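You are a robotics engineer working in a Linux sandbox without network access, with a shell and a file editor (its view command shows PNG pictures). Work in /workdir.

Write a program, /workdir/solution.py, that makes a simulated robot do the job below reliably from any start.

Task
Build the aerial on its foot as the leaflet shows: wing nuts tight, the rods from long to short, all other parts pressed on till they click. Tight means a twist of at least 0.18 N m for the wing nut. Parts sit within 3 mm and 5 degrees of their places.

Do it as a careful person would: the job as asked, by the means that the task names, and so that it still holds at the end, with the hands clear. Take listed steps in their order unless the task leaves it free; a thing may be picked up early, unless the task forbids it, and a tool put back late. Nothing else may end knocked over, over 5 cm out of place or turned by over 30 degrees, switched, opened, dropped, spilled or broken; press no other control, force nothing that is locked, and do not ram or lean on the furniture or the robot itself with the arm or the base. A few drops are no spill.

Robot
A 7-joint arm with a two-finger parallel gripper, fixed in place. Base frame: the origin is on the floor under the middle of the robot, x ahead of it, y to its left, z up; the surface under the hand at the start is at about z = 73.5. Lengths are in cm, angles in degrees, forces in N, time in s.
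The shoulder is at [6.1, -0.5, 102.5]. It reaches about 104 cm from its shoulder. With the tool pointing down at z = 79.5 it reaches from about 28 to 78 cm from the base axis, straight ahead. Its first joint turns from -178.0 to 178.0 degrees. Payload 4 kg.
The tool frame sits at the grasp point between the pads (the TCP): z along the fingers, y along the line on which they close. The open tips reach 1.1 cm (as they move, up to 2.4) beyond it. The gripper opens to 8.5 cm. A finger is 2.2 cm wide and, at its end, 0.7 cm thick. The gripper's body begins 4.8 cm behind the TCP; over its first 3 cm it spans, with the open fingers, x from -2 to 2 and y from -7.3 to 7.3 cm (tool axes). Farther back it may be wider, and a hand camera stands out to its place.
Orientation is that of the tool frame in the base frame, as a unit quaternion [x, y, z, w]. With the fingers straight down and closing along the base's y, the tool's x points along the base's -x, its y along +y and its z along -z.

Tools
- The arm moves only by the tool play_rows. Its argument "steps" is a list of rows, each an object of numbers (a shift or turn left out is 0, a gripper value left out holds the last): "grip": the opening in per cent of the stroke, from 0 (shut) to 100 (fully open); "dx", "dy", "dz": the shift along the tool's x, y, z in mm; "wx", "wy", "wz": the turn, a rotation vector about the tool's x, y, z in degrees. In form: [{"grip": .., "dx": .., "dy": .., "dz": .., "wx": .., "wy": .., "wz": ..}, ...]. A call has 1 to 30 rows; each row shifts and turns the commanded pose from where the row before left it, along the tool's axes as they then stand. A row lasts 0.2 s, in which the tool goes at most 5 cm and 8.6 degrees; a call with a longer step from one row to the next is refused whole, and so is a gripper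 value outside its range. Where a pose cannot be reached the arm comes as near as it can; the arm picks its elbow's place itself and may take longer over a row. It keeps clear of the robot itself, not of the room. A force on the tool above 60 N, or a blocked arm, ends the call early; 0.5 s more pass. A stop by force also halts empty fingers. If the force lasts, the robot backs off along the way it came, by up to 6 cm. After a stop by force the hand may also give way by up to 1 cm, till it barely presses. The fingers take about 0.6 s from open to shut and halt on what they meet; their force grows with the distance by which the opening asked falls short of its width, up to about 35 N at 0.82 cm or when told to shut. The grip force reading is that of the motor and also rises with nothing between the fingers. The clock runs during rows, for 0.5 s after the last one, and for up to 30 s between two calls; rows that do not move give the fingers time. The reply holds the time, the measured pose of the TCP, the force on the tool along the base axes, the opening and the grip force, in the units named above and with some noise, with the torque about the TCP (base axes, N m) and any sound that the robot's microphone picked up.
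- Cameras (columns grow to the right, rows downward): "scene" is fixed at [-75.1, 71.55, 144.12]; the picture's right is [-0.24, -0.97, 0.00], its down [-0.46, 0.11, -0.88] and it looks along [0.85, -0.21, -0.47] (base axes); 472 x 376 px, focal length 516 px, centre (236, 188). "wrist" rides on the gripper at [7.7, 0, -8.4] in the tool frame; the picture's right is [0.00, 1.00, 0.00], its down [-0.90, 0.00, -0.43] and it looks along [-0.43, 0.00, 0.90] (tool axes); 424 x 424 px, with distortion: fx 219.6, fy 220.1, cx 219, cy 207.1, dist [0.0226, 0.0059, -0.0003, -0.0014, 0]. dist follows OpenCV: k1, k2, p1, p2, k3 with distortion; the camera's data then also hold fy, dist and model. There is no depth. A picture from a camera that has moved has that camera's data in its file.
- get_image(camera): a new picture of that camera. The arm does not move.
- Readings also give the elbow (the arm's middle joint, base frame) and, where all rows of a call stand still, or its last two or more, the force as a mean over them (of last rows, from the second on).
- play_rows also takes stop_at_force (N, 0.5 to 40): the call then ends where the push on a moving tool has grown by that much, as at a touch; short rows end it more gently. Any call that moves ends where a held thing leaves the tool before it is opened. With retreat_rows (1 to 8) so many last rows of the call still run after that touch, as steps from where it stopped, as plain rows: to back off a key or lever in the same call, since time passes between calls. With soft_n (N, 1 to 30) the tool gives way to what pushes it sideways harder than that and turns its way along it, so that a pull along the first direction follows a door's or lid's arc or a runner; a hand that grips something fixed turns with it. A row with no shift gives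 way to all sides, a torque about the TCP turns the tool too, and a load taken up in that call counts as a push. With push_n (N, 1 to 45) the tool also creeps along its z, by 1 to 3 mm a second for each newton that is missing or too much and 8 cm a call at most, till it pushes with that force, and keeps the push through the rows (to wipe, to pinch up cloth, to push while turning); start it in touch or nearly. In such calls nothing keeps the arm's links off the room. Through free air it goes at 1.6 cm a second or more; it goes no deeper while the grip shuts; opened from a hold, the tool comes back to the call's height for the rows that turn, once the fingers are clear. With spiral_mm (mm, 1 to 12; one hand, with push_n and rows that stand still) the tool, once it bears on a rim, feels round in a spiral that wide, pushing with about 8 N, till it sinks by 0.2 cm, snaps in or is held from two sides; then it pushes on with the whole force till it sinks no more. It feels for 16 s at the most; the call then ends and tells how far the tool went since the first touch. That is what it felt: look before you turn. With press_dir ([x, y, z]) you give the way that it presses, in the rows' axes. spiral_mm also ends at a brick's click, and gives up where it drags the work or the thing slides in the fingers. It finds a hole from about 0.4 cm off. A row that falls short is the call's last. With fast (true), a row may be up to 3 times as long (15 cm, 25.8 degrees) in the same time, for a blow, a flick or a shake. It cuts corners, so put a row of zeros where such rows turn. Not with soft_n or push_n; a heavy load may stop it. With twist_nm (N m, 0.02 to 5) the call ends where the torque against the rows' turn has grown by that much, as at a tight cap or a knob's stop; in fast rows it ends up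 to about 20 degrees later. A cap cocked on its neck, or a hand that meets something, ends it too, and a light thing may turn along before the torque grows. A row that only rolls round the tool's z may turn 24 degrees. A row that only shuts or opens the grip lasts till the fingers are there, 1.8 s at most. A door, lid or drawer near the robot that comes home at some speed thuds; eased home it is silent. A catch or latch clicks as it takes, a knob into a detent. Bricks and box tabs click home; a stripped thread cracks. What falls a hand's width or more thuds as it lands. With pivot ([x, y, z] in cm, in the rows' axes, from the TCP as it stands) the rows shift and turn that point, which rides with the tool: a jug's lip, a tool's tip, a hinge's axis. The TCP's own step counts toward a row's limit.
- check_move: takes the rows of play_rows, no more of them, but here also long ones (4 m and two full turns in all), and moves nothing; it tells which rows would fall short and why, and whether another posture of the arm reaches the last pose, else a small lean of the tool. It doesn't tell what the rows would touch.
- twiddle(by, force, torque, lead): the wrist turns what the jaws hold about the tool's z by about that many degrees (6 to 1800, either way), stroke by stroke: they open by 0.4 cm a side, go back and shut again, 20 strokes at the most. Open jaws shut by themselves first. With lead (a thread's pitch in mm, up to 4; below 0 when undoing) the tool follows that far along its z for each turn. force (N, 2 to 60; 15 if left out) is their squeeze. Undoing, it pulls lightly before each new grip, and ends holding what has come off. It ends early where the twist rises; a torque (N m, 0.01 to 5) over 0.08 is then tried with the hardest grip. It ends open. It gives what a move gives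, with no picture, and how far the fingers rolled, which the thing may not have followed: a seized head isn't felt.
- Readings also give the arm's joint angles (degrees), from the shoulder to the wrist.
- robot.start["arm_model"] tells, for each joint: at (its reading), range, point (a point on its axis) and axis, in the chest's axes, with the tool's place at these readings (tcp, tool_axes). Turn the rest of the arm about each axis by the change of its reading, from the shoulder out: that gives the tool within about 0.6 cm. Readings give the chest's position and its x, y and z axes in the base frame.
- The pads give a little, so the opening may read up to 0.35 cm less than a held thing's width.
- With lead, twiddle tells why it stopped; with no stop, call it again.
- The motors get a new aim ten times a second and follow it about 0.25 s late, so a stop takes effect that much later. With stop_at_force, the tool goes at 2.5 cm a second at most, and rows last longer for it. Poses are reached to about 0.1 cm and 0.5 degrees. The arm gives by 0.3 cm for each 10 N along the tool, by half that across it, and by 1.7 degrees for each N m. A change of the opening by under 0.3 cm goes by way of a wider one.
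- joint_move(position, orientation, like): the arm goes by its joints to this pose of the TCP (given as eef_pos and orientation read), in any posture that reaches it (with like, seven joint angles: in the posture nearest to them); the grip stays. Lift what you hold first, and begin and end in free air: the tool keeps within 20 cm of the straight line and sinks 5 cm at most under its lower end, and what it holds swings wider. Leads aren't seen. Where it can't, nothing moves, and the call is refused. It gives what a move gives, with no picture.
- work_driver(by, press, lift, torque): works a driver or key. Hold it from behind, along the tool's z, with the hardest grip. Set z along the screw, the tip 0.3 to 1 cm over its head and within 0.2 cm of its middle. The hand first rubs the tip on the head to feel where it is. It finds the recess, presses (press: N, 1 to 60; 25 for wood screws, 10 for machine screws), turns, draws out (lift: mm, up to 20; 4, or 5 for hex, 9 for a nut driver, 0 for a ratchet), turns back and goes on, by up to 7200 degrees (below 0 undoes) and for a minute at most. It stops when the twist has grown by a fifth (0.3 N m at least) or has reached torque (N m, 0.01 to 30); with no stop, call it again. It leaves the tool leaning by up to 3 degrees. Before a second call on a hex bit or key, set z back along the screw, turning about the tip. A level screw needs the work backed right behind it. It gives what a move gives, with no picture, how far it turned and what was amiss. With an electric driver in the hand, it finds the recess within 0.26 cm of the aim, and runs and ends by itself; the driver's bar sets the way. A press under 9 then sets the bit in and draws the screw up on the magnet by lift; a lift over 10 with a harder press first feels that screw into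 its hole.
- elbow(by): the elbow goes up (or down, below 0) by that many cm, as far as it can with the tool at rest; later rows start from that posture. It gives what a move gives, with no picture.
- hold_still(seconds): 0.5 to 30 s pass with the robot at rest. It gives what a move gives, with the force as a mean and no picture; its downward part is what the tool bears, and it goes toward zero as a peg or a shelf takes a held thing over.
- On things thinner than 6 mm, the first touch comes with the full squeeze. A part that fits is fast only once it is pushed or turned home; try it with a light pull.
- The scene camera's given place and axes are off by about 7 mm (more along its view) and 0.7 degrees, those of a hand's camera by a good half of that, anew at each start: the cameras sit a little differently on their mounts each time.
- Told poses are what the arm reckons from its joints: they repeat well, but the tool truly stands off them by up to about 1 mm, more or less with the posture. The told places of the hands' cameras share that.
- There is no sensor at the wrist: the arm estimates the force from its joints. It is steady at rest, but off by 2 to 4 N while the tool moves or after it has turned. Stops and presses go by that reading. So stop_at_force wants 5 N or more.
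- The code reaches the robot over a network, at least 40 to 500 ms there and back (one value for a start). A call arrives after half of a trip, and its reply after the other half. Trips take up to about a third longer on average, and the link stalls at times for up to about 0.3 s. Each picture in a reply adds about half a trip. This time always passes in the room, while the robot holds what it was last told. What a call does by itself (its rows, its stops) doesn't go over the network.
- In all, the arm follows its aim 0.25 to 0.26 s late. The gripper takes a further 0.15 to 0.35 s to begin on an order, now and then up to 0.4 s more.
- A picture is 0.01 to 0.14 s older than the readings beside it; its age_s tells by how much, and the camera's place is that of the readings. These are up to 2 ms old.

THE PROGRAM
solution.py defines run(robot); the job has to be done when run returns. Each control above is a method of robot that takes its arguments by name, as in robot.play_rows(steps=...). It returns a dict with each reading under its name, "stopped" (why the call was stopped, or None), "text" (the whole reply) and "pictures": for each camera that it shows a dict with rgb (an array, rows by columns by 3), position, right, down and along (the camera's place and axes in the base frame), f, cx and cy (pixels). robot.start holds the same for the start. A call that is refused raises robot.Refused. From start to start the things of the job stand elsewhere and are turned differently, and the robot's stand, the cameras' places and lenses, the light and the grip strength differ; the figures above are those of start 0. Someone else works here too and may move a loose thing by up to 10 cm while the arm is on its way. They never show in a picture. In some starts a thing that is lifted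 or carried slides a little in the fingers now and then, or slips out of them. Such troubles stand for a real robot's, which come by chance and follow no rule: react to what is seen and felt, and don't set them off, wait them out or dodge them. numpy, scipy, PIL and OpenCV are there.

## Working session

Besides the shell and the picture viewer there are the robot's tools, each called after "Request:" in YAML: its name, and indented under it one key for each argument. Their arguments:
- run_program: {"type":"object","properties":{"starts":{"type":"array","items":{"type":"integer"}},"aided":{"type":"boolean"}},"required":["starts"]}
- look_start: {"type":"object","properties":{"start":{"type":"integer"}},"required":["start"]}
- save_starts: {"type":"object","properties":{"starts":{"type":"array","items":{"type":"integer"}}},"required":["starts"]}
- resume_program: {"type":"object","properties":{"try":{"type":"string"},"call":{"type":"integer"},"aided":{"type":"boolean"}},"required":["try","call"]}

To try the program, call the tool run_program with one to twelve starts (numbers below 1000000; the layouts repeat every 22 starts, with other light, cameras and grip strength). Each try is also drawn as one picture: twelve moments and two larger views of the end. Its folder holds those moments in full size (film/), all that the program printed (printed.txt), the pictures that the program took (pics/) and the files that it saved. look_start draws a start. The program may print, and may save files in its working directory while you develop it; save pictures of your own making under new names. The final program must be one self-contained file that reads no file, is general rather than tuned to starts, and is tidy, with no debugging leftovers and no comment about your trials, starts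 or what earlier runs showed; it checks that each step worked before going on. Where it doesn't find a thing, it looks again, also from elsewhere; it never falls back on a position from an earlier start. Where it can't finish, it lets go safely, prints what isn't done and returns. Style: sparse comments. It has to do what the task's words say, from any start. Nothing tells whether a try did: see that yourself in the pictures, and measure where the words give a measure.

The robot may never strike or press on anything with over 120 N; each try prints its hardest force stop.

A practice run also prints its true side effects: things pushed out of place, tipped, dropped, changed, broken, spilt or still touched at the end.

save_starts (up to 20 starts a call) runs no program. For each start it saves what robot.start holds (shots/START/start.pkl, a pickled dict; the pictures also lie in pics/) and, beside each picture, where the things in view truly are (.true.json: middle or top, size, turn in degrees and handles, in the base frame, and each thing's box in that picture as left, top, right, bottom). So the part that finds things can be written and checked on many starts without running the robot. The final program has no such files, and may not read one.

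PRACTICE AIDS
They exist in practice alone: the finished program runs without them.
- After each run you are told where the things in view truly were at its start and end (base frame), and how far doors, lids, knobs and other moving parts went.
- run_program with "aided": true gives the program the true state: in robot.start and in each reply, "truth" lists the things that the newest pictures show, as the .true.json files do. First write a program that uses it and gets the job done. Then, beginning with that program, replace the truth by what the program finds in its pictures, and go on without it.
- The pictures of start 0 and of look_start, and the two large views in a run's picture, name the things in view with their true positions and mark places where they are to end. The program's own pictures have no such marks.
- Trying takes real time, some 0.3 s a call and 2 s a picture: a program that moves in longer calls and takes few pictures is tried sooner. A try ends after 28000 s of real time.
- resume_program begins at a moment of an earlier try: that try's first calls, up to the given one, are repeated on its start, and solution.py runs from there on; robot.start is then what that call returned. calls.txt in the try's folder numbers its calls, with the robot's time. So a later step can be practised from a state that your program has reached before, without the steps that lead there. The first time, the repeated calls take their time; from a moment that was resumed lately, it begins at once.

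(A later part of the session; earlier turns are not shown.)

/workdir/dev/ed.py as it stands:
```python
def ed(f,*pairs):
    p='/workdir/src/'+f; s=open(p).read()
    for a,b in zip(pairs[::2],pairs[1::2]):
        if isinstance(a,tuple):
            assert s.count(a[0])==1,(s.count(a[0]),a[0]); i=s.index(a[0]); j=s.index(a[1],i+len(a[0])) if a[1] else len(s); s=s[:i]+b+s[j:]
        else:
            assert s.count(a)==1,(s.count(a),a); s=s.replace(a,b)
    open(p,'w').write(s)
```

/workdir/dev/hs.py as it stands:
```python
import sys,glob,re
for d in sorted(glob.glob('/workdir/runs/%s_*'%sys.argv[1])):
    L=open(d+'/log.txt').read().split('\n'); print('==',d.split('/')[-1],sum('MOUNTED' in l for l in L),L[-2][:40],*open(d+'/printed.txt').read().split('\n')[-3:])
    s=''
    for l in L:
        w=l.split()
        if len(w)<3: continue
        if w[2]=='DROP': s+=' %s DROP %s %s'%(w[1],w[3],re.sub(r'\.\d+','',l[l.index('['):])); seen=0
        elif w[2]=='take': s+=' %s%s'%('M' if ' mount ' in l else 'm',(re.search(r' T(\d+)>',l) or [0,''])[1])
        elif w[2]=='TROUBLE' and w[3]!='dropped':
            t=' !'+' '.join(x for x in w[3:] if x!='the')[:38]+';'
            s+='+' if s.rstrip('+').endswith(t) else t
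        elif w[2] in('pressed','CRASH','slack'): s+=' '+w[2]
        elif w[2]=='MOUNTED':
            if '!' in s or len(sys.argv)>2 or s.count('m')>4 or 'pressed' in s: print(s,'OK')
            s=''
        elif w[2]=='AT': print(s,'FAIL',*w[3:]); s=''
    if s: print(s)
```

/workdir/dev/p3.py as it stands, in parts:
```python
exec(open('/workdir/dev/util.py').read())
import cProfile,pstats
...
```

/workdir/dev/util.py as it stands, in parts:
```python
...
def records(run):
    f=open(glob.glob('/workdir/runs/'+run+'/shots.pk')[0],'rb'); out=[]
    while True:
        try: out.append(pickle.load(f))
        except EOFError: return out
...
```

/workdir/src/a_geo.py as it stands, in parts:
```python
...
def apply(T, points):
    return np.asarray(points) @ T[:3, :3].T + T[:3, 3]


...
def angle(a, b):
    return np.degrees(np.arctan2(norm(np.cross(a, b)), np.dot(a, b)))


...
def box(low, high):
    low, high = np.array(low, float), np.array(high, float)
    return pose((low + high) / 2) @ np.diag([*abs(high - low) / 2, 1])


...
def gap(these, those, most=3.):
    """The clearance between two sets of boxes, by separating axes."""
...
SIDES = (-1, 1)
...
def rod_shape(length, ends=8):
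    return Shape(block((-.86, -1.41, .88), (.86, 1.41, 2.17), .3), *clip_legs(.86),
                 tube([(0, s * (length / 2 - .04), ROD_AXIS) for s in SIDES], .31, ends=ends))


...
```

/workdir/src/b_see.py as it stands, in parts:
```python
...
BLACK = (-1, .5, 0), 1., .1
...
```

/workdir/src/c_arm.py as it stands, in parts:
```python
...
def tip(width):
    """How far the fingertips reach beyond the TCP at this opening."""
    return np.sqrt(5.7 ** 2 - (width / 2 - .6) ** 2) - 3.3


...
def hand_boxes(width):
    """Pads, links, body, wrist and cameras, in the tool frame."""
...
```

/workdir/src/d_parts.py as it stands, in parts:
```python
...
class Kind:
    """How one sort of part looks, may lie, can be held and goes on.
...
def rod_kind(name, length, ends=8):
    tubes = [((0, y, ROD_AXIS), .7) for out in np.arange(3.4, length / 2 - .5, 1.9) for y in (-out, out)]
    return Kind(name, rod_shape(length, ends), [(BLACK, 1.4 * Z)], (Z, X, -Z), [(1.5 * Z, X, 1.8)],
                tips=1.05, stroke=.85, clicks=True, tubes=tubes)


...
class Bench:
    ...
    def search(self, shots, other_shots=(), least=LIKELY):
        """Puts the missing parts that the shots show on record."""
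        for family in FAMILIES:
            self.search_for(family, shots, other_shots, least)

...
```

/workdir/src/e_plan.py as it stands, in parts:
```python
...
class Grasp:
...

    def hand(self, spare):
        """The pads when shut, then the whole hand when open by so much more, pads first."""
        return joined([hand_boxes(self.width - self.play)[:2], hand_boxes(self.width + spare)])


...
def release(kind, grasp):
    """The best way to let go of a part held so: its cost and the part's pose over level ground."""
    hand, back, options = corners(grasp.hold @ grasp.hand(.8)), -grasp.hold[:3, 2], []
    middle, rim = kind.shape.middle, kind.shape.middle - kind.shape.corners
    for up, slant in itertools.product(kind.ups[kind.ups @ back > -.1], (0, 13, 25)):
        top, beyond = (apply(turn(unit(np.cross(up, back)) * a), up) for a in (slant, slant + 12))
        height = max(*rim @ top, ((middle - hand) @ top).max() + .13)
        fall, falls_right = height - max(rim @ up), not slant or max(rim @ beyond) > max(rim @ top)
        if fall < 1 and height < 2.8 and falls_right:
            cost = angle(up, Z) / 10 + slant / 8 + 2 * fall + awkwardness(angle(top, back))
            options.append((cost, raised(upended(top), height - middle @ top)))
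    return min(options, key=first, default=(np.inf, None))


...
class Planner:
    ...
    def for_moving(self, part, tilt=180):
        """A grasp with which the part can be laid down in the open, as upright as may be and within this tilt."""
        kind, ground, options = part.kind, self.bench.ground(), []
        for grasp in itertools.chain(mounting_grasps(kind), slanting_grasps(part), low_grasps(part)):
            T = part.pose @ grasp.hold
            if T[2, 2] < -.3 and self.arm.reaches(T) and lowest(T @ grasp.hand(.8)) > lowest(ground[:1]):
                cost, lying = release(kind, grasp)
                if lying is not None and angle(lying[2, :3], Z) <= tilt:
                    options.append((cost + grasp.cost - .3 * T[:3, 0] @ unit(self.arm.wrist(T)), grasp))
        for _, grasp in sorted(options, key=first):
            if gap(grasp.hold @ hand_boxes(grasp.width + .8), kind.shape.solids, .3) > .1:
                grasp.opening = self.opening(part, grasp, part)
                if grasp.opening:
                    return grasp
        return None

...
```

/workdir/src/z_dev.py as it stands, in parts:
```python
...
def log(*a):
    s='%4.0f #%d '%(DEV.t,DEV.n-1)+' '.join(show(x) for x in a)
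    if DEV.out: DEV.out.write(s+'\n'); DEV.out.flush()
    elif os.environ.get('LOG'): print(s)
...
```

Request:
run_program:
  starts: [1,2,7,11,14,18]
  aided: true

```text
start 1: the program ran to its end; ended at 4055 s after 2020 calls; force stops 0; side effects: none; picture: runs/027_start1/film.png
truly, at the start (base frame, cm): aerial foot middle [42.9, 33.0, 80.0], turned -45.0 degrees; boom saddle middle [31.6, 40.8, 75.3], turned -45.0 degrees; aerial boom middle [33.0, 23.2, 75.3], turned -45.0 degrees; clamp plate middle [50.7, 21.7, 75.0], turned -45.0 degrees; wing nut middle [72.1, 24.7, 75.5], turned 103.0 degrees; reflector rod middle [40.0, 52.3, 75.7], turned 47.0 degrees; dipole loop middle [23.1, 62.6, 75.8], turned 138.0 degrees; balun block middle [27.5, 17.3, 75.6], turned -157.0 degrees; dipole cover middle [7.7, 62.6, 74.8], turned 176.0 degrees; long director rod middle [73.5, 10.6, 75.7], turned -43.0 degrees; long director rod middle [63.7, 16.5, 75.7], turned -45.0 degrees; medium director rod middle [60.0, 19.2, 75.7], turned -50.0 degrees; medium director rod middle [68.8, 11.4, 75.7], turned -45.0 degrees; short director rod middle [73.4, 0.1, 74.6], turned 156.0 degrees; short director rod middle [62.0, 9.7, 75.7], turned -45.0 degrees; beige work board middle [40.4, 30.5, 74.0], turned -45.0 degrees
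truly, at the end (base frame, cm): aerial foot middle [42.4, 31.8, 80.0], turned -32.0 degrees; boom saddle middle [42.4, 31.7, 81.9], turned -32.0 degrees; aerial boom middle [41.5, 32.3, 82.7], turned -32.0 degrees; clamp plate middle [42.4, 31.8, 83.9], turned -33.0 degrees; wing nut middle [41.1, 29.7, 85.3], turned 61.0 degrees; wing nut middle [43.7, 33.9, 85.3], turned 138.0 degrees; reflector rod middle [25.4, 42.2, 83.8], turned -32.0 degrees; dipole loop middle [30.4, 39.1, 83.9], turned -31.0 degrees; dipole cover middle [30.4, 39.1, 86.0], turned 148.0 degrees; long director rod middle [35.0, 36.3, 83.8], turned -31.0 degrees; long director rod middle [38.5, 34.1, 83.8], turned 149.0 degrees; medium director rod middle [46.6, 21.6, 75.7], turned -46.0 degrees; medium director rod middle [46.4, 29.3, 83.8], turned -31.0 degrees; short director rod middle [50.1, 8.5, 75.7], turned 165.0 degrees; short director rod middle [53.9, 24.7, 83.8], turned -31.0 degrees; beige work board middle [40.5, 30.6, 74.0], turned -45.0 degrees
Trouble: dropped.
Trouble: no dipole is in sight.
Trouble: no dipole is in sight.
Trouble: no dipole is in sight.
Trouble: no dipole is in sight.
Trouble: no dipole is in sight.
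Trouble: dropped.
Trouble: dropped.
Trouble: dropped.
Trouble: a part has come loose under the cover.
Trouble: dropped.
Trouble: the long rod does not go on.
Trouble: dropped.
Trouble: dropped.
Trouble: no medium rod is in sight.
Trouble: dropped.
Trouble: the fingers cannot get at the medium rod.
Trouble: the fingers cannot get at the medium rod.
Trouble: the fingers cannot get at the medium rod.
Trouble: the fingers cannot get at the medium rod.
Trouble: the fingers cannot get at the medium rod.
Trouble: the fingers cannot get at the medium rod.
Trouble: dropped.
Trouble: the short rod does not go on.
Trouble: the seat of the short rod is not seen.
Trouble: the short rod does not go on.
Trouble: the seat of the short rod is not seen.
Trouble: the seat of the short rod is not seen.
Trouble: a move fell short.
Trouble: a move fell short.
Trouble: dropped.
Trouble: the short rod does not come to lie upright.
Trouble: the short rod does not come to lie upright.
Trouble: the short rod does not come to lie upright.
Trouble: the short rod does not come to lie upright.
Trouble: stopped in row 5: the held thing left the tool; the commanded pose is now the measured one.
Trouble: the short rod does not come to lie upright.
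Trouble: the short rod does not come to lie upright.
Not mounted: nothing.
Wing nuts tight: 2 of 2. Clicks missing: 0.

start 2: the program ran to its end; ended at 2577 s after 1105 calls; force stops 0; side effects: none; picture: runs/027_start2/film.png
truly, at the start (base frame, cm): aerial foot middle [46.5, 29.5, 80.0], turned -45.0 degrees; boom saddle middle [38.3, 45.1, 75.3], turned -147.0 degrees; aerial boom middle [36.5, 19.7, 75.3], turned -45.0 degrees; clamp plate middle [54.2, 18.2, 75.0], turned -45.0 degrees; wing nut middle [38.1, 55.8, 75.5], turned 54.0 degrees; wing nut middle [64.7, 24.1, 75.5], turned 145.0 degrees; reflector rod middle [25.7, 64.6, 75.7], turned -46.0 degrees; dipole loop middle [23.1, 52.8, 75.8], turned -45.0 degrees; balun block middle [48.1, 45.4, 75.6], turned 166.0 degrees; dipole cover middle [10.7, 59.7, 74.2], turned 58.0 degrees; long director rod middle [70.6, 1.1, 75.7], turned -45.0 degrees; long director rod middle [67.2, 12.9, 75.7], turned -45.0 degrees; medium director rod middle [60.5, 11.2, 75.7], turned -45.0 degrees; medium director rod middle [72.3, 7.8, 75.7], turned -45.0 degrees; short director rod middle [74.7, -7.7, 74.6], turned -6.0 degrees; short director rod middle [65.5, 6.2, 75.7], turned -45.0 degrees
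truly, at the end (base frame, cm): aerial foot middle [46.6, 29.6, 80.0], turned -43.0 degrees; boom saddle middle [46.6, 29.7, 81.9], turned 137.0 degrees; aerial boom middle [45.7, 30.4, 82.7], turned -43.0 degrees; clamp plate middle [46.6, 29.6, 83.9], turned -45.0 degrees; wing nut middle [48.3, 31.4, 85.3], turned -52.0 degrees; wing nut middle [44.9, 27.8, 85.3], turned -128.0 degrees; reflector rod middle [32.0, 43.4, 83.8], turned -44.0 degrees; dipole loop middle [38.0, 42.3, 81.2], turned -133.0 degrees; balun block middle [16.7, 38.2, 75.6], turned 180.0 degrees; dipole cover middle [10.7, 59.7, 74.2], turned 58.0 degrees; long director rod middle [46.2, 34.2, 81.4], turned -50.0 degrees; long director rod middle [40.1, 35.7, 83.8], turned -43.0 degrees; medium director rod middle [53.0, 23.5, 83.8], turned -44.0 degrees; medium director rod middle [49.9, 26.5, 83.8], turned -44.0 degrees; short director rod middle [56.2, 20.5, 83.8], turned 137.0 degrees; short director rod middle [52.7, 17.1, 75.7], turned -41.0 degrees
Trouble: stopped in row 1: the held thing left the tool; the commanded pose is now the measured one.
Trouble: dropped.
Trouble: no dipole is in sight.
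Trouble: no dipole is in sight.
Trouble: no dipole is in sight.
Trouble: no dipole is in sight.
Trouble: no dipole is in sight.
Trouble: no dipole is in sight.
Trouble: no dipole is in sight.
Trouble: dropped.
Trouble: dropped.
Trouble: the held thing left the tool; the commanded pose is now the measured one.
Trouble: dropped.
Trouble: no long rod is in sight.
Trouble: no long rod is in sight.
Trouble: the long rod is not where it was seen.
Trouble: no long rod is in sight.
Trouble: no long rod is in sight.
Trouble: the long rod is not where it was seen.
Trouble: no long rod is in sight.
Trouble: dropped.
Trouble: dropped.
Trouble: dropped.
Trouble: the fingers cannot get at the short rod.
Trouble: the fingers cannot get at the short rod.
Trouble: the fingers cannot get at the short rod.
Trouble: the fingers cannot get at the short rod.
Trouble: the fingers cannot get at the short rod.
Trouble: the short rod is not where it was seen.
Trouble: the fingers cannot get at the short rod.
Trouble: the fingers cannot get at the short rod.
Not mounted: nothing.
Wing nuts tight: 2 of 2. Clicks missing: 0.

start 7: the program ran to its end; ended at 4297 s after 2362 calls; force stops 0; side effects: none; picture: runs/027_start7/film.png
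truly, at the start (base frame, cm): aerial foot middle [57.1, 33.0, 80.0], turned -45.0 degrees; boom saddle middle [45.7, 40.8, 75.3], turned -45.0 degrees; aerial boom middle [47.1, 23.2, 75.3], turned -45.0 degrees; clamp plate middle [72.2, 27.0, 75.0], turned -39.0 degrees; wing nut middle [49.1, 57.5, 75.5], turned 60.0 degrees; wing nut middle [58.0, 51.4, 75.5], turned 38.0 degrees; reflector rod middle [29.1, 61.0, 75.7], turned -45.0 degrees; dipole loop middle [25.4, 69.9, 74.7], turned -39.0 degrees; balun block middle [51.4, 45.1, 75.6], turned 11.0 degrees; dipole cover middle [34.3, 59.3, 75.3], turned 50.0 degrees; long director rod middle [80.4, -5.4, 75.5], turned -158.0 degrees; long director rod middle [77.8, 16.5, 75.7], turned -45.0 degrees; medium director rod middle [74.6, 20.3, 75.7], turned 135.0 degrees; medium director rod middle [82.9, 11.4, 75.7], turned -45.0 degrees; short director rod middle [94.7, 7.0, 74.6], turned 169.0 degrees; short director rod middle [76.2, 9.7, 75.7], turned -45.0 degrees
truly, at the end (base frame, cm): aerial foot middle [57.0, 33.0, 80.0], turned -46.0 degrees; boom saddle middle [57.0, 33.0, 81.9], turned -46.0 degrees; aerial boom middle [56.2, 33.7, 82.7], turned -46.0 degrees; clamp plate middle [57.1, 33.0, 83.9], turned -46.0 degrees; wing nut middle [55.2, 31.3, 85.3], turned 175.0 degrees; wing nut middle [58.8, 34.7, 85.3], turned 129.0 degrees; reflector rod middle [43.0, 47.2, 83.8], turned 135.0 degrees; dipole loop middle [47.1, 43.1, 83.9], turned 135.0 degrees; balun block middle [51.6, 40.7, 76.1], turned -99.0 degrees; dipole cover middle [47.1, 43.1, 86.0], turned -46.0 degrees; long director rod middle [50.9, 39.2, 83.8], turned -45.0 degrees; long director rod middle [46.9, 36.1, 80.8],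 turned 66.0 degrees; medium director rod middle [65.9, 6.9, 75.7], turned 135.0 degrees; medium director rod middle [60.2, 29.6, 83.8], turned -46.0 degrees; short director rod middle [66.4, 23.3, 83.8], turned 135.0 degrees; short director rod middle [64.8, 21.0, 75.7], turned -43.0 degrees
Trouble: dropped.
Trouble: no dipole is in sight.
Trouble: dropped.
Trouble: the fingers missed the reflector.
Trouble: dropped.
Trouble: the fingers cannot get at the balun.
Trouble: the fingers cannot get at the balun.
Trouble: the fingers cannot get at the balun.
Trouble: the fingers cannot get at the balun.
Trouble: the fingers cannot get at the balun.
Trouble: the fingers cannot get at the balun.
Trouble: the fingers cannot get at the balun.
Trouble: dropped.
Trouble: dropped.
Trouble: the held thing left the tool; the commanded pose is now the measured one.
Trouble: no long rod is in sight.
Trouble: the arm finds no free way.
Trouble: the arm finds no free way.
Trouble: the arm finds no free way.
Trouble: the arm finds no free way.
Trouble: the arm finds no free way.
Trouble: the arm finds no free way.
Trouble: the arm finds no free way.
Trouble: dropped.
Trouble: dropped.
Trouble: the medium rod does not come to lie upright.
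Trouble: the medium rod does not come to lie upright.
Trouble: the medium rod does not come to lie upright.
Trouble: the medium rod does not come to lie upright.
Trouble: the medium rod does not come to lie upright.
Trouble: the medium rod does not come to lie upright.
Trouble: the medium rod does not come to lie upright.
Trouble: dropped.
Trouble: the fingers cannot get at the short rod.
Trouble: the held thing left the tool; the commanded pose is now the measured one.
Trouble: the short rod does not come to lie upright.
Trouble: the short rod does not come to lie upright.
Trouble: the short rod does not come to lie upright.
Trouble: the held thing left the tool; the commanded pose is now the measured one.
Trouble: the short rod does not come to lie upright.
Trouble: the short rod does not come to lie upright.
Not mounted: nothing.
Wing nuts tight: 2 of 2. Clicks missing: 0.

start 11: the program ran to its end; ended at 3051 s after 1714 calls; force stops 0; side effects: none; picture: runs/027_start11/film.png
truly, at the start (base frame, cm): aerial foot middle [53.5, 36.6, 80.0], turned -45.0 degrees; boom saddle middle [42.2, 44.4, 75.3], turned -45.0 degrees; aerial boom middle [43.5, 26.7, 75.3], turned -45.0 degrees; clamp plate middle [65.5, 3.2, 75.0], turned -59.0 degrees; wing nut middle [43.7, 63.7, 75.5], turned 138.0 degrees; wing nut middle [69.4, 28.7, 75.5], turned 168.0 degrees; reflector rod middle [30.7, 64.6, 75.7], turned 120.0 degrees; dipole loop middle [16.0, 62.6, 74.8], turned 133.0 degrees; balun block middle [28.3, 73.7, 75.1], turned 35.0 degrees; dipole cover middle [48.3, 53.6, 75.3], turned -29.0 degrees; long director rod middle [77.7, 8.2, 75.7], turned -45.0 degrees; long director rod middle [74.3, 20.0, 75.7], turned -45.0 degrees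; medium director rod middle [67.5, 18.3, 75.7], turned -45.0 degrees; medium director rod middle [79.4, 15.0, 75.7], turned -45.0 degrees; short director rod middle [91.1, 6.0, 74.6], turned -168.0 degrees; short director rod middle [72.6, 13.3, 75.7], turned -45.0 degrees
truly, at the end (base frame, cm): aerial foot middle [53.5, 36.6, 80.0], turned -46.0 degrees; boom saddle middle [53.5, 36.6, 81.9], turned -45.0 degrees; aerial boom middle [52.8, 37.4, 82.7], turned -45.0 degrees; clamp plate middle [53.4, 36.6, 83.9], turned -46.0 degrees; wing nut middle [51.7, 34.9, 85.3], turned -161.0 degrees; wing nut middle [55.3, 38.3, 85.3], turned 121.0 degrees; reflector rod middle [39.4, 50.8, 83.8], turned 135.0 degrees; dipole loop middle [43.5, 46.7, 83.9], turned 135.0 degrees; dipole cover middle [43.5, 46.7, 86.0], turned -45.0 degrees; long director rod middle [52.0, 29.7, 79.5], turned -23.0 degrees; long director rod middle [47.3, 42.9, 83.8], turned -45.0 degrees; medium director rod middle [62.3, 10.5, 75.7], turned -45.0 degrees; medium director rod middle [56.8, 33.4, 83.8], turned -45.0 degrees; short director rod middle [63.0, 27.1, 83.8], turned -45.0 degrees; short director rod middle [62.2, 10.3, 77.9], turned -45.0 degrees; beige work board middle [51.0, 34.1, 74.0], turned -45.0 degrees
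Trouble: the fingers missed the wing nut.
Trouble: dropped.
Trouble: dropped.
Trouble: dropped.
Trouble: dropped.
Trouble: dropped.
Trouble: dropped.
Trouble: the long rod is not where it was seen.
Trouble: stopped in row 5: the held thing left the tool; the commanded pose is now the measured one.
Trouble: no long rod is in sight.
Trouble: no long rod is in sight.
Trouble: no long rod is in sight.
Trouble: no long rod is in sight.
Trouble: no long rod is in sight.
Trouble: dropped.
Trouble: no medium rod is in sight.
Trouble: no medium rod is in sight.
Trouble: dropped.
Trouble: the medium rod does not come to lie upright.
Trouble: the medium rod does not come to lie upright.
Trouble: the medium rod does not come to lie upright.
Trouble: the medium rod does not come to lie upright.
Trouble: the medium rod does not come to lie upright.
Trouble: dropped.
Trouble: the short rod is not where it was seen.
Trouble: the short rod is not where it was seen.
Trouble: the short rod is not where it was seen.
Trouble: the short rod is not where it was seen.
Trouble: the short rod is not where it was seen.
Trouble: the short rod is not where it was seen.
Trouble: the short rod is not where it was seen.
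Trouble: the short rod is not where it was seen.
Not mounted: nothing.
Wing nuts tight: 2 of 2. Clicks missing: 0.

start 14: the program ran to its end; ended at 2635 s after 1283 calls; force stops 0; side effects: none; picture: runs/027_start14/film.png
truly, at the start (base frame, cm): aerial foot middle [50.0, 33.0, 80.0], turned -45.0 degrees; boom saddle middle [53.7, 46.8, 75.3], turned 44.0 degrees; aerial boom middle [40.0, 23.2, 75.3], turned -45.0 degrees; clamp plate middle [63.2, 30.4, 75.0], turned -46.0 degrees; wing nut middle [26.4, 26.5, 75.5], turned -168.0 degrees; wing nut middle [72.8, 29.2, 75.5], turned 161.0 degrees; reflector rod middle [30.5, 67.8, 75.7], turned 134.0 degrees; dipole loop middle [26.6, 56.4, 75.8], turned -45.0 degrees; balun block middle [22.0, 68.4, 74.5], turned 12.0 degrees; dipole cover middle [14.6, 64.3, 74.2], turned 29.0 degrees; long director rod middle [74.2, 4.6, 75.7], turned -45.0 degrees; long director rod middle [70.8, 16.5, 75.7], turned -45.0 degrees; medium director rod middle [64.0, 14.8, 75.7], turned -45.0 degrees; medium director rod middle [75.9, 11.4, 75.7], turned -45.0 degrees; short director rod middle [83.9, -3.1, 74.6], turned -110.0 degrees; short director rod middle [69.1, 9.7, 75.7], turned -45.0 degrees
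truly, at the end (base frame, cm): aerial foot middle [50.0, 33.1, 80.0], turned -45.0 degrees; boom saddle middle [50.0, 33.0, 81.9], turned -45.0 degrees; aerial boom middle [49.3, 33.8, 82.7], turned -45.0 degrees; clamp plate middle [49.9, 33.0, 83.9], turned -47.0 degrees; wing nut middle [48.2, 31.3, 85.3], turned -147.0 degrees; wing nut middle [51.7, 34.8, 85.3], turned 138.0 degrees; reflector rod middle [36.0, 47.2, 83.8], turned 135.0 degrees; dipole loop middle [40.0, 43.1, 83.9], turned -45.0 degrees; balun block middle [40.0, 43.1, 85.3], turned -46.0 degrees; dipole cover middle [47.6, 39.9, 76.2], turned -153.0 degrees; long director rod middle [43.8, 39.3, 83.8], turned -45.0 degrees; long director rod middle [44.3, 32.5, 80.1], turned 29.0 degrees; medium director rod middle [49.3, 24.9, 79.1], turned -64.0 degrees; medium director rod middle [53.3, 29.8, 83.8], turned -45.0 degrees; short director rod middle [59.5, 23.5, 83.8], turned -45.0 degrees; short director rod middle [56.7, 20.3, 75.7], turned -44.0 degrees
Trouble: the fingers missed the saddle.
Trouble: dropped.
Trouble: dropped.
Trouble: dropped.
Trouble: stopped in row 5: the held thing left the tool; the commanded pose is now the measured one.
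Trouble: dropped.
Trouble: the fingers cannot get at the cover.
Trouble: the fingers cannot get at the cover.
Trouble: the fingers cannot get at the cover.
Trouble: the fingers cannot get at the cover.
Trouble: the fingers cannot get at the cover.
Trouble: the fingers cannot get at the cover.
Trouble: the fingers cannot get at the cover.
Trouble: dropped.
Trouble: the long rod is not where it was seen.
Trouble: no long rod is in sight.
Trouble: dropped.
Trouble: the held thing left the tool; the commanded pose is now the measured one.
Trouble: no long rod is in sight.
Trouble: the long rod is not where it was seen.
Trouble: no long rod is in sight.
Trouble: the long rod is not where it was seen.
Trouble: dropped.
Trouble: no medium rod is in sight.
Trouble: no medium rod is in sight.
Trouble: no medium rod is in sight.
Trouble: the medium rod is not where it was seen.
Trouble: the medium rod is not where it was seen.
Trouble: the medium rod is not where it was seen.
Trouble: the medium rod is not where it was seen.
Trouble: the medium rod is not where it was seen.
Trouble: dropped.
Trouble: the fingers cannot get at the short rod.
Trouble: the fingers cannot get at the short rod.
Trouble: the fingers cannot get at the short rod.
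Trouble: the fingers cannot get at the short rod.
Trouble: the fingers cannot get at the short rod.
Trouble: the short rod is not where it was seen.
Trouble: the fingers cannot get at the short rod.
Trouble: the fingers cannot get at the short rod.
Not mounted: nothing.
Wing nuts tight: 2 of 2. Clicks missing: 0.

start 18: the program ran to its end; ended at 3162 s after 1665 calls; force stops 0; side effects: none; picture: runs/027_start18/film.png
truly, at the start (base frame, cm): aerial foot middle [48.7, 3.0, 80.0], turned -90.0 degrees; boom saddle middle [46.2, 16.5, 75.3], turned -90.0 degrees; aerial boom middle [34.7, 3.1, 75.3], turned -90.0 degrees; clamp plate middle [46.2, -10.5, 75.0], turned -90.0 degrees; wing nut middle [63.2, 24.7, 75.5], turned 86.0 degrees; wing nut middle [58.5, -11.0, 75.5], turned -101.0 degrees; reflector rod middle [53.4, 42.5, 75.7], turned 97.0 degrees; dipole loop middle [48.7, 36.0, 75.8], turned -90.0 degrees; balun block middle [60.7, 9.4, 75.6], turned -61.0 degrees; dipole cover middle [60.6, 18.4, 75.3], turned -9.0 degrees; long director rod middle [45.7, -34.2, 75.7], turned -90.0 degrees; long director rod middle [63.3, -5.4, 75.7], turned -1.0 degrees; medium director rod middle [45.7, -19.8, 75.7], turned -90.0 degrees; medium director rod middle [48.3, -29.6, 75.7], turned -82.0 degrees; short director rod middle [48.0, -46.0, 74.6], turned -2.0 degrees; short director rod middle [54.8, -47.1, 74.6], turned -21.0 degrees
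truly, at the end (base frame, cm): aerial foot middle [47.5, 2.6, 80.0], turned -102.0 degrees; boom saddle middle [47.5, 2.7, 81.9], turned -102.0 degrees; aerial boom middle [47.8, 3.8, 82.7], turned -102.0 degrees; clamp plate middle [47.4, 2.7, 83.9], turned -103.0 degrees; wing nut middle [49.9, 2.1, 85.3], turned 82.0 degrees; wing nut middle [45.0, 3.2, 85.3], turned -45.0 degrees; reflector rod middle [53.1, 33.6, 77.0], turned -172.0 degrees; dipole loop middle [43.0, 17.7, 75.8], turned -39.0 degrees; balun block middle [41.8, 27.7, 75.6], turned 15.0 degrees; dipole cover middle [52.5, 30.2, 75.3], turned -15.0 degrees; long director rod middle [43.4, 8.7, 80.0], turned -49.0 degrees; long director rod middle [49.4, 11.3, 83.8], turned 78.0 degrees; medium director rod middle [46.8, -6.1, 75.8], turned -91.0 degrees; medium director rod middle [51.6, -11.8, 75.8], turned -178.0 degrees; short director rod middle [49.2, -14.9, 75.7], turned 104.0 degrees; short director rod middle [53.7, -16.9, 75.6], turned -3.0 degrees
: no dipole is in sight.
Trouble: no dipole is in sight.
Trouble: no dipole is in sight.
Trouble: no dipole is in sight.
Trouble: no dipole is in sight.
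Trouble: no dipole is in sight.
Trouble: dropped.
Trouble: the fingers met something beside the reflector.
Trouble: the fingers met something beside the reflector.
Trouble: no reflector is in sight.
Trouble: no reflector is in sight.
Trouble: the fingers met something beside the reflector.
Trouble: no reflector is in sight.
Trouble: no reflector is in sight.
Trouble: dropped.
Trouble: the fingers met something beside the long rod.
Trouble: no long rod is in sight.
Trouble: the long rod is not where it was seen.
Trouble: the long rod is not where it was seen.
Trouble: no long rod is in sight.
Trouble: no long rod is in sight.
Trouble: dropped.
Trouble: stopped in row 3: the held thing left the tool; the commanded pose is now the measured one.
Trouble: dropped.
Trouble: the aerial's foot is not in sight.
Trouble: the aerial's foot is not in sight.
One view is left out: the held thing left the tool; the commanded pose is now the measured one.
Trouble: the aerial's foot is not in sight.
Trouble: the aerial's foot is not in sight.
Trouble: the medium rod is not where it was seen.
Trouble: the aerial's foot is not in sight.
Trouble: the aerial's foot is not in sight.
Trouble: dropped.
Trouble: the fingers missed the medium rod.
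Trouble: the fingers missed the medium rod.
Trouble: the medium rod is not where it was seen.
Trouble: the fingers met something beside the medium rod.
Trouble: the fingers missed the medium rod.
Trouble: the medium rod is not where it was seen.
Trouble: no medium rod is in sight.
Trouble: the short rod is not where it was seen.
Trouble: dropped.
Trouble: the aerial's foot is not in sight.
Trouble: the aerial's foot is not in sight.
Trouble: the aerial's foot is not in sight.
One view is left out: the held thing left the tool; the commanded pose is now the measured one.
Trouble: the aerial's foot is not in sight.
Trouble: the aerial's foot is not in sight.
Trouble: the aerial's foot is not in sight.
Trouble: dropped.
Trouble: the aerial's foot is not in sight.
Trouble: the aerial's foot is not in sight.
Trouble: the aerial's foot is not in sight.
Trouble: the aerial's foot is not in sight.
Trouble: the aerial's foot is not in sight.
Trouble: the aerial's foot is not in sight.
Trouble: the short rod has slid in the fingers.
Not mounted: nothing.
Wing nuts tight: 2 of 2. Clicks missing: 0.
```

```bash
cd /workdir && python3 dev/hs.py 027 | sed -E 's/( m(90|0|180)?){8,}/ m*/g; s/(!medium rod does not come to lie uprigh; m\* ?)+/!UPRIGHT /g; s/(!short rod does not come to lie upright; m\* ?)+/!UPRIGHT /g; s/ is not where it was ?s?e?e?n?/ gone/g; s/ is in sight//g' | cut -c1-260; for d in runs/022_* runs/025_* runs/026_* runs/027_*; do echo -n "$(basename $d):$(grep -cE 'TROUBLE.*(held thing|slid)' $d/log.txt)/$(grep -c ' take ' $d/log.txt) "; done
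```

```text
== 027_start1 12 4055 #491 END cpu 978.71 MB 244 Not mounted: nothing. Wing nuts tight: 2 of 2. Clicks missing: 0. 
 M #62 DROP dipole [-16 - 18] !no dipole;++++ m62 M OK
 m11 M #150 DROP cover [-32 -4 17] M !a part has come loose under cover; pressed M OK
 M #166 DROP long [-6  18] M !long rod does not go on; M OK
 !no medium rod; m58 M #232 DROP medium [10 - 18] !fingers cannot get at medium rod;+++++ FAIL (10.4,-5.3,1.1 t180 y0) (4.5,0.1,9.2 t0 y0) (22.2,-12.3,1.1 t0 y-14)
 M #281 DROP short [13  18] m M !short rod does not go on; M !seat of short rod is not seen; M !short rod does not go on; M !seat of short rod is not seen; M !seat of short rod is not seen; M !a move fell short;+ FAIL (13.4,0.1,11.4 t1 y0) (13.2,0.2,9.2 t0 y0)
 M #339 DROP short [18 - 18] m180 m m180 m180 m180 m180 !short rod does not come to lie upright; m180 m180 m180 m180 m180 m180 !short rod does not come to lie upright; m180 m180 m180 m180 m180 m180 !short rod does not come to lie upright; m180 m180 m180 m180 m
== 027_start11 12 3051 #438 END cpu 689.71 MB 249 Not mounted: nothing. Wing nuts tight: 2 of 2. Clicks missing: 0. 
 m m m m !fingers missed wing nut; M OK
 M #131 DROP long [3 -2 18] !long rod gone; m50 !stopped in row 5: held thing left tool; !no long rod;++++ FAIL (3.3,-3.5,6.1 t44 y1) (-8.9,-0.0,9.2 t0 y0) (3.3,-2.3,6.8 t50 y0)
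 !no medium rod;+ m50 M #233 DROP medium [10 - 18] m180 m m180 m180 m180 m180 !medium rod does not come to lie uprigh; m180 m180 m180 m180 m180 m180 !medium rod does not come to lie uprigh; m180 m180 m180 m180 m180 m180 !medium rod does not come to lie uprigh;
 m180 !short rod gone; m180 !short rod gone;++ m180 !short rod gone; m180 !short rod gone;++ FAIL (13.4,-0.0,9.2 t0 y0) (24.7,-12.5,3.3 t180 y0) (24.7,-12.4,17.8 t180 y0)
== 027_start14 11 2635 #399 END cpu 695.22 MB 314 Not mounted: nothing. Wing nuts tight: 2 of 2. Clicks missing: 0. 
 M !fingers missed saddle; M OK
 m M #91 DROP balun [-16 1 18] m90 m90 !stopped in row 5: held thing left tool; m90 M OK
 M #113 DROP cover [-14  17] !fingers cannot get at cover;++++++ FAIL (-6.6,3.1,1.6 t155 y72) (-47.2,-3.2,-0.4 t0 y74)
 !long rod gone; !no long rod; m51 M #211 DROP long [-4 - 18] !held thing left tool; commanded pose i; !no long rod; !long rod gone; !no long rod; !long rod gone; FAIL (-8.9,-0.1,9.2 t0 y0) (-3.7,-4.5,5.5 t40 y72) (0.0,-15.1,1.1 t0 y-89)
 !no medium rod;++ !medium rod gone;++++ FAIL (5.3,-6.2,4.5 t36 y-18) (4.6,0.0,9.2 t0 y0) (6.1,-4.5,5.3 t42 y-3)
 !fingers cannot get at short rod;++++ !short rod gone; !fingers cannot get at short rod;+ FAIL (13.4,-0.0,9.2 t0 y0) (13.7,-4.3,1.1 t180 y1) (13.4,-0.0,10.5 t0 y0)
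== 027_start18 6 3162 #493 END cpu 796.69 MB 250 Not mounted: nothing. Wing nuts tight: 2 of 2. Clicks missing: 0. 
 M #57 DROP dipole [-17 - 18] !no dipole;++++++ FAIL (-17.0,-1.4,9.5 t62 y2) (-32.9,-0.3,1.2 t0 y0)
 M #115 DROP reflector [-20  18] m1 !fingers met something beside reflector; m !fingers met something beside reflector; !no reflector;+ m !fingers met something beside reflector; !no reflector;+ FAIL (-20.0,0.2,9.2 t0 y0) (-39.4,4.4,1.1 t0 y7)
 m52 M !fingers met something beside long rod; !no long rod; !long rod gone;+ !no long rod;+ M #239 DROP long [-6 -1 18] m !stopped in row 3: held thing left tool; FAIL (-3.0,-3.6,7.4 t129 y-12) (-8.2,0.5,9.2 t0 y-10) (-15.6,-12.9,1.1 t0 y-26)
 M #252 DROP medium [9 -1 18] M !aerial's foot is not in sight; M !aerial's foot is not in sight; M !aerial's foot is not in sight; M !aerial's foot is not in sight; !medium rod gone; M !aerial's foot is not in sight; M !aerial's foot is not in sight; FAIL (9.
 M #309 DROP medium [7 - 18] m90 !fingers missed medium rod; m90 !fingers missed medium rod; m !medium rod gone; M !fingers met something beside medium ro; m176 !fingers missed medium rod; !medium rod gone; !no medium rod; FAIL (9.2,-1.9,1.2 t177 y0) (14.9,2.9
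 !short rod gone; M #365 DROP short [31  18] M !aerial's foot is not in sight; M !aerial's foot is not in sight; M !aerial's foot is not in sight; M !aerial's foot is not in sight; M !aerial's foot is not in sight; M !aerial's foot is not in sight; FAIL (-40.2
 M #424 DROP short [18 - 18] m89 M !aerial's foot is not in sight; M !aerial's foot is not in sight; M !aerial's foot is not in sight; M !aerial's foot is not in sight; M !aerial's foot is not in sight; M !aerial's foot is not in sight; M !short rod has slid i
== 027_start2 10 2576 #329 END cpu 903.25 MB 244 Not mounted: nothing. Wing nuts tight: 2 of 2. Clicks missing: 0. 
 m !stopped in row 1: held thing left tool; m m m m M OK
 M #62 DROP dipole [-15 1 18] !no dipole;++++++ FAIL (-14.9,1.7,8.9 t55 y-1) (-32.8,-0.0,1.2 t0 y0)
 M #136 DROP long [-4 -1 18] !held thing left tool; commanded pose i; M OK
 m46 M #155 DROP long [-6  18] !no long rod;+ !long rod gone; !no long rod;+ !long rod gone; !no long rod; FAIL (-5.9,2.2,8.5 t114 y4) (-8.7,-0.1,9.2 t0 y2) (-2.7,2.5,7.7 t109 y2)
 m76 m90 M #235 DROP medium [17 -6 18] m90 M OK
 !fingers cannot get at short rod;++++ !short rod gone; !fingers cannot get at short rod;+ FAIL (13.4,-0.0,9.2 t0 y0) (13.2,-4.9,1.1 t180 y2) (13.5,-0.1,10.5 t0 y0)
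== 027_start7 11 4297 #573 END cpu 1019.36 MB 247 Not mounted: nothing. Wing nuts tight: 2 of 2. Clicks missing: 0. 
 m M #69 DROP dipole [-15  18] !no dipole; m M OK
 M #96 DROP reflector [-22 1 18] m90 !fingers missed reflector; m90 M OK
 M #113 DROP balun [-15 1 18] !fingers cannot get at balun;++++++ FAIL (-9.4,1.7,1.5 t90 y-53) (-30.0,-7.0,1.0 t0 y61)
 M #179 DROP long [-4 - 18] !held thing left tool; commanded pose i; m13 M OK
 !no long rod; !arm finds no free way;++++++ FAIL (-8.8,0.1,9.2 t0 y0) (-9.4,-4.9,6.2 t64 y-67) (-8.8,-0.0,10.5 t0 y0)
 M #226 DROP medium [8 - 18] m180 m180 m180 m180 m180 m180 !medium rod does not come to lie uprigh; m180 m180 m180 m180 m180 m180 !medium rod does not come to lie uprigh; m180 m180 m180 m180 m180 m180 !medium rod does not come to lie uprigh; m180 m180 m180 m18
 !fingers cannot get at short rod; m m m m m m !held thing left tool; commanded pose i; m m m m m m !short rod does not come to lie upright; m m m m m m !short rod does not come to lie upright; m m m m m m !short rod does not come to lie upright; m m m m !held
022_start2:1/9 022_start4:0/25 022_start5:3/11 022_start6:0/0 022_start7:2/30 022_start9:0/23 025_start10:0/1 025_start12:2/3 025_start14:1/6 025_start18:1/16 025_start19:3/29 025_start6:0/13 026_start28:0/33 026_start32:1/23 026_start34:0/24 026_start36:0/20 026_start37:0/21 026_start38:0/24 026_start40:0/19 026_start41:0/22 026_start43:0/23 027_start1:1/78 027_start11:1/69 027_start14:2/31 027_start18:2/49 027_start2:2/28 027_start7:3/114 
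```

```bash
cd /workdir && cat > dev/sl.py <<'E'
exec(open('/workdir/dev/util.py').read())
import re
for d in sorted(glob.glob('/workdir/runs/0*')):
    if not os.path.exists(d+'/calls.log'): continue
    C=[l for l in open(d+'/calls.log') if 'held thing' in l]
    if not C: continue
    L=open(d+'/log.txt').read().split('\n'); R=records(d.split('/')[-1]); F=inv(R[20]['state']['foot'])
    for c in C:
        t=float(c.split()[0]); p=eval(re.search(r'(\[[^\]]*\]) F',c)[1]); tk=[l for l in L if ' take ' in l and float(l.split()[0])<=t][-1]
        print(d[-11:].replace('_start','/'),tk.split()[1],tk.split()[3],re.search(r'> (mount|move) [\d.]+ [\d.]+ \d+',tk)[0][2:],c.split()[1][:5],apply(F,p).round())
E
timeout 500 python3 dev/sl.py
```

```text
/018/0 #51 <wing mount 2.95 5.35 0 play_ [-0. -3. 12.]
/018/0 #55 <wing mount 2.95 5.35 0 play_ [-0.  2. 13.]
/018/1 #48 <wing mount 2.95 4.05 0 play_ [-0. -3. 13.]
/018/1 #48 <wing mount 2.95 4.05 0 play_ [-0. -3. 13.]
/018/1 #48 <wing mount 2.95 4.05 0 play_ [ 0. -3. 13.]
/018/1 #48 <wing mount 2.95 4.05 0 play_ [-0. -2. 13.]
/018/1 #48 <wing mount 2.95 4.05 0 play_ [ 0. -3. 13.]
/018/1 #48 <wing mount 2.95 4.05 0 play_ [-0. -2. 13.]
/018/1 #48 <wing mount 2.95 4.05 0 play_ [ 0. -3. 13.]
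/018/1 #53 <wing mount 2.95 5.35 0 play_ [-0.  2. 12.]
/018/1 #53 <wing mount 2.95 5.35 0 play_ [ 0.  3. 13.]
/018/1 #53 <wing mount 2.95 5.35 0 play_ [-0.  2. 12.]
/018/1 #129 <short mount 1.80 4.20 0 joint [18. -0. 18.]
/018/1 #129 <short mount 1.80 4.20 0 play_ [18. -0. 18.]
018/17 #49 <wing mount 2.95 4.55 0 play_ [ 0. -3. 12.]
018/17 #53 <wing mount 2.95 5.35 0 play_ [-0.  2. 12.]
/022/2 #43 <wing mount 2.95 5.35 0 joint [ 6.  3. 17.]
/022/5 #27 <medium move 1.80 4.20 0 joint [ 30. -16.  18.]
/022/5 #27 <medium move 1.80 4.20 0 play_ [ 30. -16.  18.]
/022/5 #33 <boom mount 1.50 3.90 0 joint [-2. -0. 17.]
/022/5 #55 <wing move 2.95 5.35 20 joint [  9. -16.  17.]
/022/7 #65 <dipole mount 3.60 6.00 0 play_ [  2. -17.  18.]
/022/7 #68 <dipole mount 3.60 6.00 0 play_ [  2. -16.  18.]
025/12 #24 <saddle mount 3.60 6.00 0 joint [ 37. -14.  17.]
025/18 #19 <saddle mount 3.60 6.00 0 joint [-11.  -2.  17.]
025/19 #48 <saddle mount 3.60 6.00 0 joint [-0. -0. 17.]
025/19 #74 <dipole move 3.60 6.00 10 joint [-36.  -4.  18.]
/027/1 #440 <short move 1.80 4.20 0 play_ [ 22. -12.  17.]
027/11 #152 <long move 0.70 3.10 28 play_ [  4. -13.  21.]
027/14 #99 <balun move 1.90 4.30 20 play_ [-29.  -4.  18.]
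027/14 #211 <long mount 1.80 4.20 0 joint [-20.  -4.  18.]
027/18 #250 <long move 1.80 4.20 1 play_ [-20.   3.  16.]
027/18 #272 <medium mount 1.80 4.20 0 joint [ 7.  2. 34.]
027/18 #394 <short mount 1.80 4.20 0 joint [ 44. -25.  34.]
/027/2 #22 <balun move 1.90 4.30 0 play_ [-27. -15.  18.]
/027/2 #136 <long mount 1.80 3.40 0 joint [-26.  -1.  18.]
/027/7 #179 <long mount 1.80 4.20 0 joint [-21.  -4.  18.]
/027/7 #434 <short move 1.80 4.20 0 joint [ 25. -12.  17.]
/027/7 #522 <short move 1.80 4.20 0 joint [ 25. -12.  17.]
```

```bash
cd /workdir && grep -E "take|laid" runs/027_start7/log.txt | awk '{n=substr($2,2)+0} n>=226 && n<=245 || n>=395 && n<=425' | cut -c1-130;  grep -E "take|laid" runs/027_start2/log.txt | awk '{n=substr($2,2)+0} n>=220 && n<=250' | cut -c1-130; awk '{n=substr($2,2)+0} n>=410 && n<=420' runs/027_start7/log.txt | cut -c1-140
```

```text
1776 #226 take <medium 0.70 (66.2,13.7) t0 e-0.10,-0.09,-0.04 y-1> mount 1.80 4.20 0.00 [12 53 -.50 63 .40 64 24]
1809 #230 take <medium 0.73 (60.0,23.6) t180 e-0.02,-0.04,-0.05 y0 T180> move 1.80 3.40 50.00 [19 47 17 129 -134 54 164]
1831 #231 laid <medium 1.00 (64.0,8.5) t180 e-0.08,-0.07,-0.06 y0>
1847 #234 take <medium 0.73 (64.1,8.5) t180 e-0.13,-0.09,-0.05 y-0 T180> move 1.80 4.20 0.00 [8.00 49 -.40 72 .30 58 36]
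1866 #235 laid <medium 1.00 (64.0,8.5) t180 e-0.18,-0.07,-0.06 y0 T180>
1877 #238 take <medium 0.74 (64.0,8.6) t180 e-0.10,-0.13,-0.05 y-0 T180> move 1.80 4.20 0.00 [7.70 49 -1.20 72 1.00 58 36]
1896 #239 laid <medium 1.00 (64.0,8.5) t180 e-0.08,-0.17,-0.06 y0 T180>
1907 #242 take <medium 0.73 (64.1,8.5) t180 e-0.04,-0.11,-0.05 y-0 T180> move 1.80 4.20 0.00 [8.10 49 -.30 72 .20 58 37]
1925 #243 laid <medium 1.00 (64.0,8.5) t180 e-0.08,-0.07,-0.06 y0 T180>
3047 #395 laid <medium 1.00 (64.0,8.5) t180 e-0.08,-0.07,-0.06 y0 T180>
3052 #397 take <short  0.72 (76.1,9.7) t0 e-0.12,-0.04,-0.03 y-0> mount 1.80 4.20 0.00 [7.70 70 -.20 26 .20 84 37]
3075 #400 take <short  0.66 (94.7,6.9) t0 e-0.04,-0.10,-0.03 y-0> move 0.70 2.30 28.66 [-.40 71 -2.70 34 -3.20 47 83]
3099 #401 laid <short  1.00 (72.9,3.4) t0 e-3.31,-6.30,-0.03 y30>
3106 #403 take <short  0.71 (72.6,3.5) t0 e-0.09,-0.13,-0.04 y-1> mount 1.80 4.20 0.00 [2.80 61 -.20 46 .10 73 74]
3162 #414 take <short  0.75 (64.0,8.5) t180 e-8.70,4.91,-0.05 y-32> move 1.80 4.20 0.00 [7.90 49 -.60 73 .50 58 36]
3180 #415 laid <short  1.00 (65.8,6.8) t180 e-6.93,3.18,-0.06 y-32>
3191 #418 take <short  0.74 (65.8,6.8) t180 e-6.94,3.21,-0.05 y-32> move 1.80 4.20 0.00 [5.90 51 -1.00 68 .80 60 38]
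3210 #419 laid <short  1.00 (65.8,6.8) t180 e-6.93,3.18,-0.06 y-32>
3220 #422 take <short  0.74 (65.8,6.7) t180 e-6.92,3.15,-0.05 y-32> move 1.80 4.20 0.00 [5.80 51 -1.30 68 1.20 61 37]
3238 #423 laid <short  1.00 (65.8,6.8) t180 e-6.93,3.18,-0.06 y-32>
1864 #227 take <medium 0.54 (38.8,25.0) t77 e0.00,0.08,-0.06 y-5 T76> move 0.70 3.10 23.06 [26 25 -8.70 132 -21 .90 1.80]
1886 #228 laid <medium 1.00 (53.2,6.2) t90 e-1.85,6.38,-0.24 y-45>
1899 #231 take <medium 0.65 (53.2,6.1) t90 e0.07,0.03,-0.03 y-18 T90> move 0.70 1.80 18.00 [23 42 2.00 92 22 50 -21]
1925 #232 laid <medium 1.00 (53.5,5.4) t13 e0.37,-0.74,0.36 y-0 T90>
1942 #235 take <medium 0.67 (53.5,5.1) t0 e0.02,-0.04,0.00 y-0> mount 1.80 4.20 0.00 [2.70 38 -5.00 97 4.30 46 7.60]
1975 #239 take <medium 0.69 (60.0,11.5) t90 e0.04,-0.03,-0.02 y-57 T90> move 0.70 1.80 18.00 [-.70 53 -2.10 69 -18 64 21]
2007 #240 laid <medium 1.00 (53.7,5.3) t13 e0.20,0.19,0.16 y-63>
2028 #243 take <medium 0.77 (53.0,4.8) t0 e-0.01,0.03,0.01 y-0> mount 1.80 4.20 0.00 [6.20 37 .70 98 -.60 45 -47]
2059 #248 take <short  0.72 (65.5,6.2) t0 e0.05,-0.04,0.00 y-0> mount 1.80 4.20 0.00 [5.30 50 -1.10 68 1.20 61 39]
2084 #250 take <short  0.70 (74.7,-7.7) t0 e0.04,0.02,0.01 y-1> mount 1.80 4.20 0.00 [-5.70 66 3.00 36 -2.70 78 -89]
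3141 #410 confirm <short  0.66 (64.5,20.7) t180 e-0.25,-0.33,-0.06 y0 T180> <short  0.59 (64.8,20.9) t180 e-0.05,-0.06,-0.05 y0 T180>
3141 #410 TROUBLE the fingers cannot get at the short rod
3150 #411 search <short  0.64 (64.1,8.5) t180 e-8.64,4.92,-0.06 y-32>
3158 #413 confirm <short  0.64 (64.1,8.5) t180 e-8.64,4.92,-0.06 y-32> <short  0.73 (64.0,8.5) t180 e-8.70,4.92,-0.05 y-32>
3162 #414 confirm <short  0.73 (64.0,8.5) t180 e-8.70,4.92,-0.05 y-32> <short  0.75 (64.0,8.5) t180 e-8.70,4.91,-0.05 y-32>
3162 #414 take <short  0.75 (64.0,8.5) t180 e-8.70,4.91,-0.05 y-32> move 1.80 4.20 0.00 [7.90 49 -.60 73 .50 58 36]
3180 #415 laid <short  1.00 (65.8,6.8) t180 e-6.93,3.18,-0.06 y-32>
3188 #417 confirm <short  1.00 (65.8,6.8) t180 e-6.93,3.18,-0.06 y-32> <short  0.75 (65.8,6.8) t180 e-6.94,3.22,-0.06 y-32>
3191 #418 confirm <short  0.75 (65.8,6.8) t180 e-6.94,3.22,-0.06 y-32> <short  0.74 (65.8,6.8) t180 e-6.94,3.21,-0.05 y-32>
3191 #418 take <short  0.74 (65.8,6.8) t180 e-6.94,3.21,-0.05 y-32> move 1.80 4.20 0.00 [5.90 51 -1.00 68 .80 60 38]
3210 #419 laid <short  1.00 (65.8,6.8) t180 e-6.93,3.18,-0.06 y-32>
```

```bash
cd /workdir && cat > /tmp/e.py <<'E'
exec(open('/workdir/dev/ed.py').read())
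ed('d_parts.py',"""    return Kind(name, rod_shape(length, ends), [(BLACK, 1.4 * Z)], (Z, X, -Z), [(1.5 * Z, X, 1.8)],
""","""    legs = [(.4 * s * X, Y, 2.2) for s in SIDES]
    return Kind(name, rod_shape(length, ends), [(BLACK, 1.4 * Z)], (Z, X, -Z), [(1.5 * Z, X, 1.8), *legs],
""")
ed('e_plan.py',"angle(up, Z) / 10 +","angle(up, Z) / 6 +",
"""            if gap(grasp.hold @ hand_boxes(grasp.width + .8), kind.shape.solids, .3) > .1:
""","""            if grasp.fits(kind.shape):
""",
"""    def hand(self, spare):""",'''    def fits(self, shape):
        """Whether the open hand clears a shape and the shut pads get a good bite of it."""
        clear = gap(self.hold @ hand_boxes(self.width + .8), shape.solids, .3) > .1
        bite = box((-1.1, -self.width / 2, -1), (1.1, self.width / 2, tip(self.width - self.play)))
        return clear and gap(self.hold @ bite[None], shape.solids) < -.35

    def hand(self, spare):''')
E
python3 /tmp/e.py; (timeout 550 python3 dev/p2.py 1 f '(short_rod,reflector,dipole)' > /tmp/a.txt 2>&1 & timeout 550 python3 dev/p2.py 1 f '(saddle,boom,plate,nut,balun,cover)' > /tmp/b.txt 2>&1; wait; cat /tmp/a.txt /tmp/b.txt | cut -c1-250)
```

```text
short [0. 0. 1.] 6s w1.8 10>10 t0,ok | ok | ok | ok
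short [1. 0. 0.] 25s NOGRASP(-14,7) | w0.7 18>59 t13,ok | w0.7 30>65 t25,ok | NOGRASP(-18,-2)
short [-0. -0. -1.] 68s w1.8 40>40 t180,w0.7 9>56 t115,w0.7 20>65 t25,ok | w0.7 10>10 t180,w0.7 9>56 t115,w0.7 20>65 t25,ok | w0.7 9>56 t115,w0.7 20>65 t25,ok | NOGRASP(22,2)
refle [0. 0. 1.] 0s ok | ok | ok | ok
refle [1. 0. 0.] 43s w0.7 18>59 t13,ok | w0.7 18>59 t13,ok | w0.7 13>56 t25,ok | w0.7 18>59 t13,ok
refle [-0. -0. -1.] 123s w0.7 9>56 t115,w0.7 18>59 t13,ok | w0.7 9>56 t115,w0.7 18>59 t13,ok | w0.7 46>33 t103,w0.7 13>56 t25,ok | w0.7 9>56 t115,w0.7 18>59 t13,ok
dipol [0. 0. 1.] 13s ok | w0.6 9>9 t0,ok | w3.6 20>20 t0,ok | ok
dipol [-0. -0. -1.] 89s w0.6 36>54 t90,w0.6 36>54 t0,ok | w0.6 36>54 t90,w0.6 36>54 t0,ok | w0.6 36>54 t90,w0.6 36>54 t0,ok | w0.6 36>54 t90,w0.6 33>52 t13,ok
dipol [1. 0. 0.] 46s w0.6 63>29 t0,ok | w0.6 18>18 t90,w0.6 46>46 t0,ok | w0.6 45>45 t0,ok | w0.6 33>52 t13,ok
saddl [0. 0. 1.] 0s ok | ok | ok | ok
saddl [ 0.   0.2 -1. ] 33s w7.0 50>40 t90,w7.0 30>60 t0,ok | w7.0 40>50 t90,w7.0 40>50 t0,ok | w7.0 30>60 t90,w7.0 50>40 t0,ok | w7.0 40>50 t90,w7.0 50>40 t0,ok
saddl [-0. -0. -1.] 31s w7.0 40>50 t90,w7.0 40>50 t0,ok | w7.0 40>50 t90,w7.0 50>40 t0,ok | w7.0 30>60 t90,w7.0 40>50 t0,ok | w7.0 40>50 t90,w7.0 50>40 t0,ok
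saddl [1. 0. 0.] 26s w7.0 50>40 t0,ok | w7.0 20>57 t13,ok | w7.0 20>45 t25,ok | w7.0 10>55 t25,ok
boom [0. 0. 1.] 5s ok | ok | w1.5 40>40 t0,ok | ok
```

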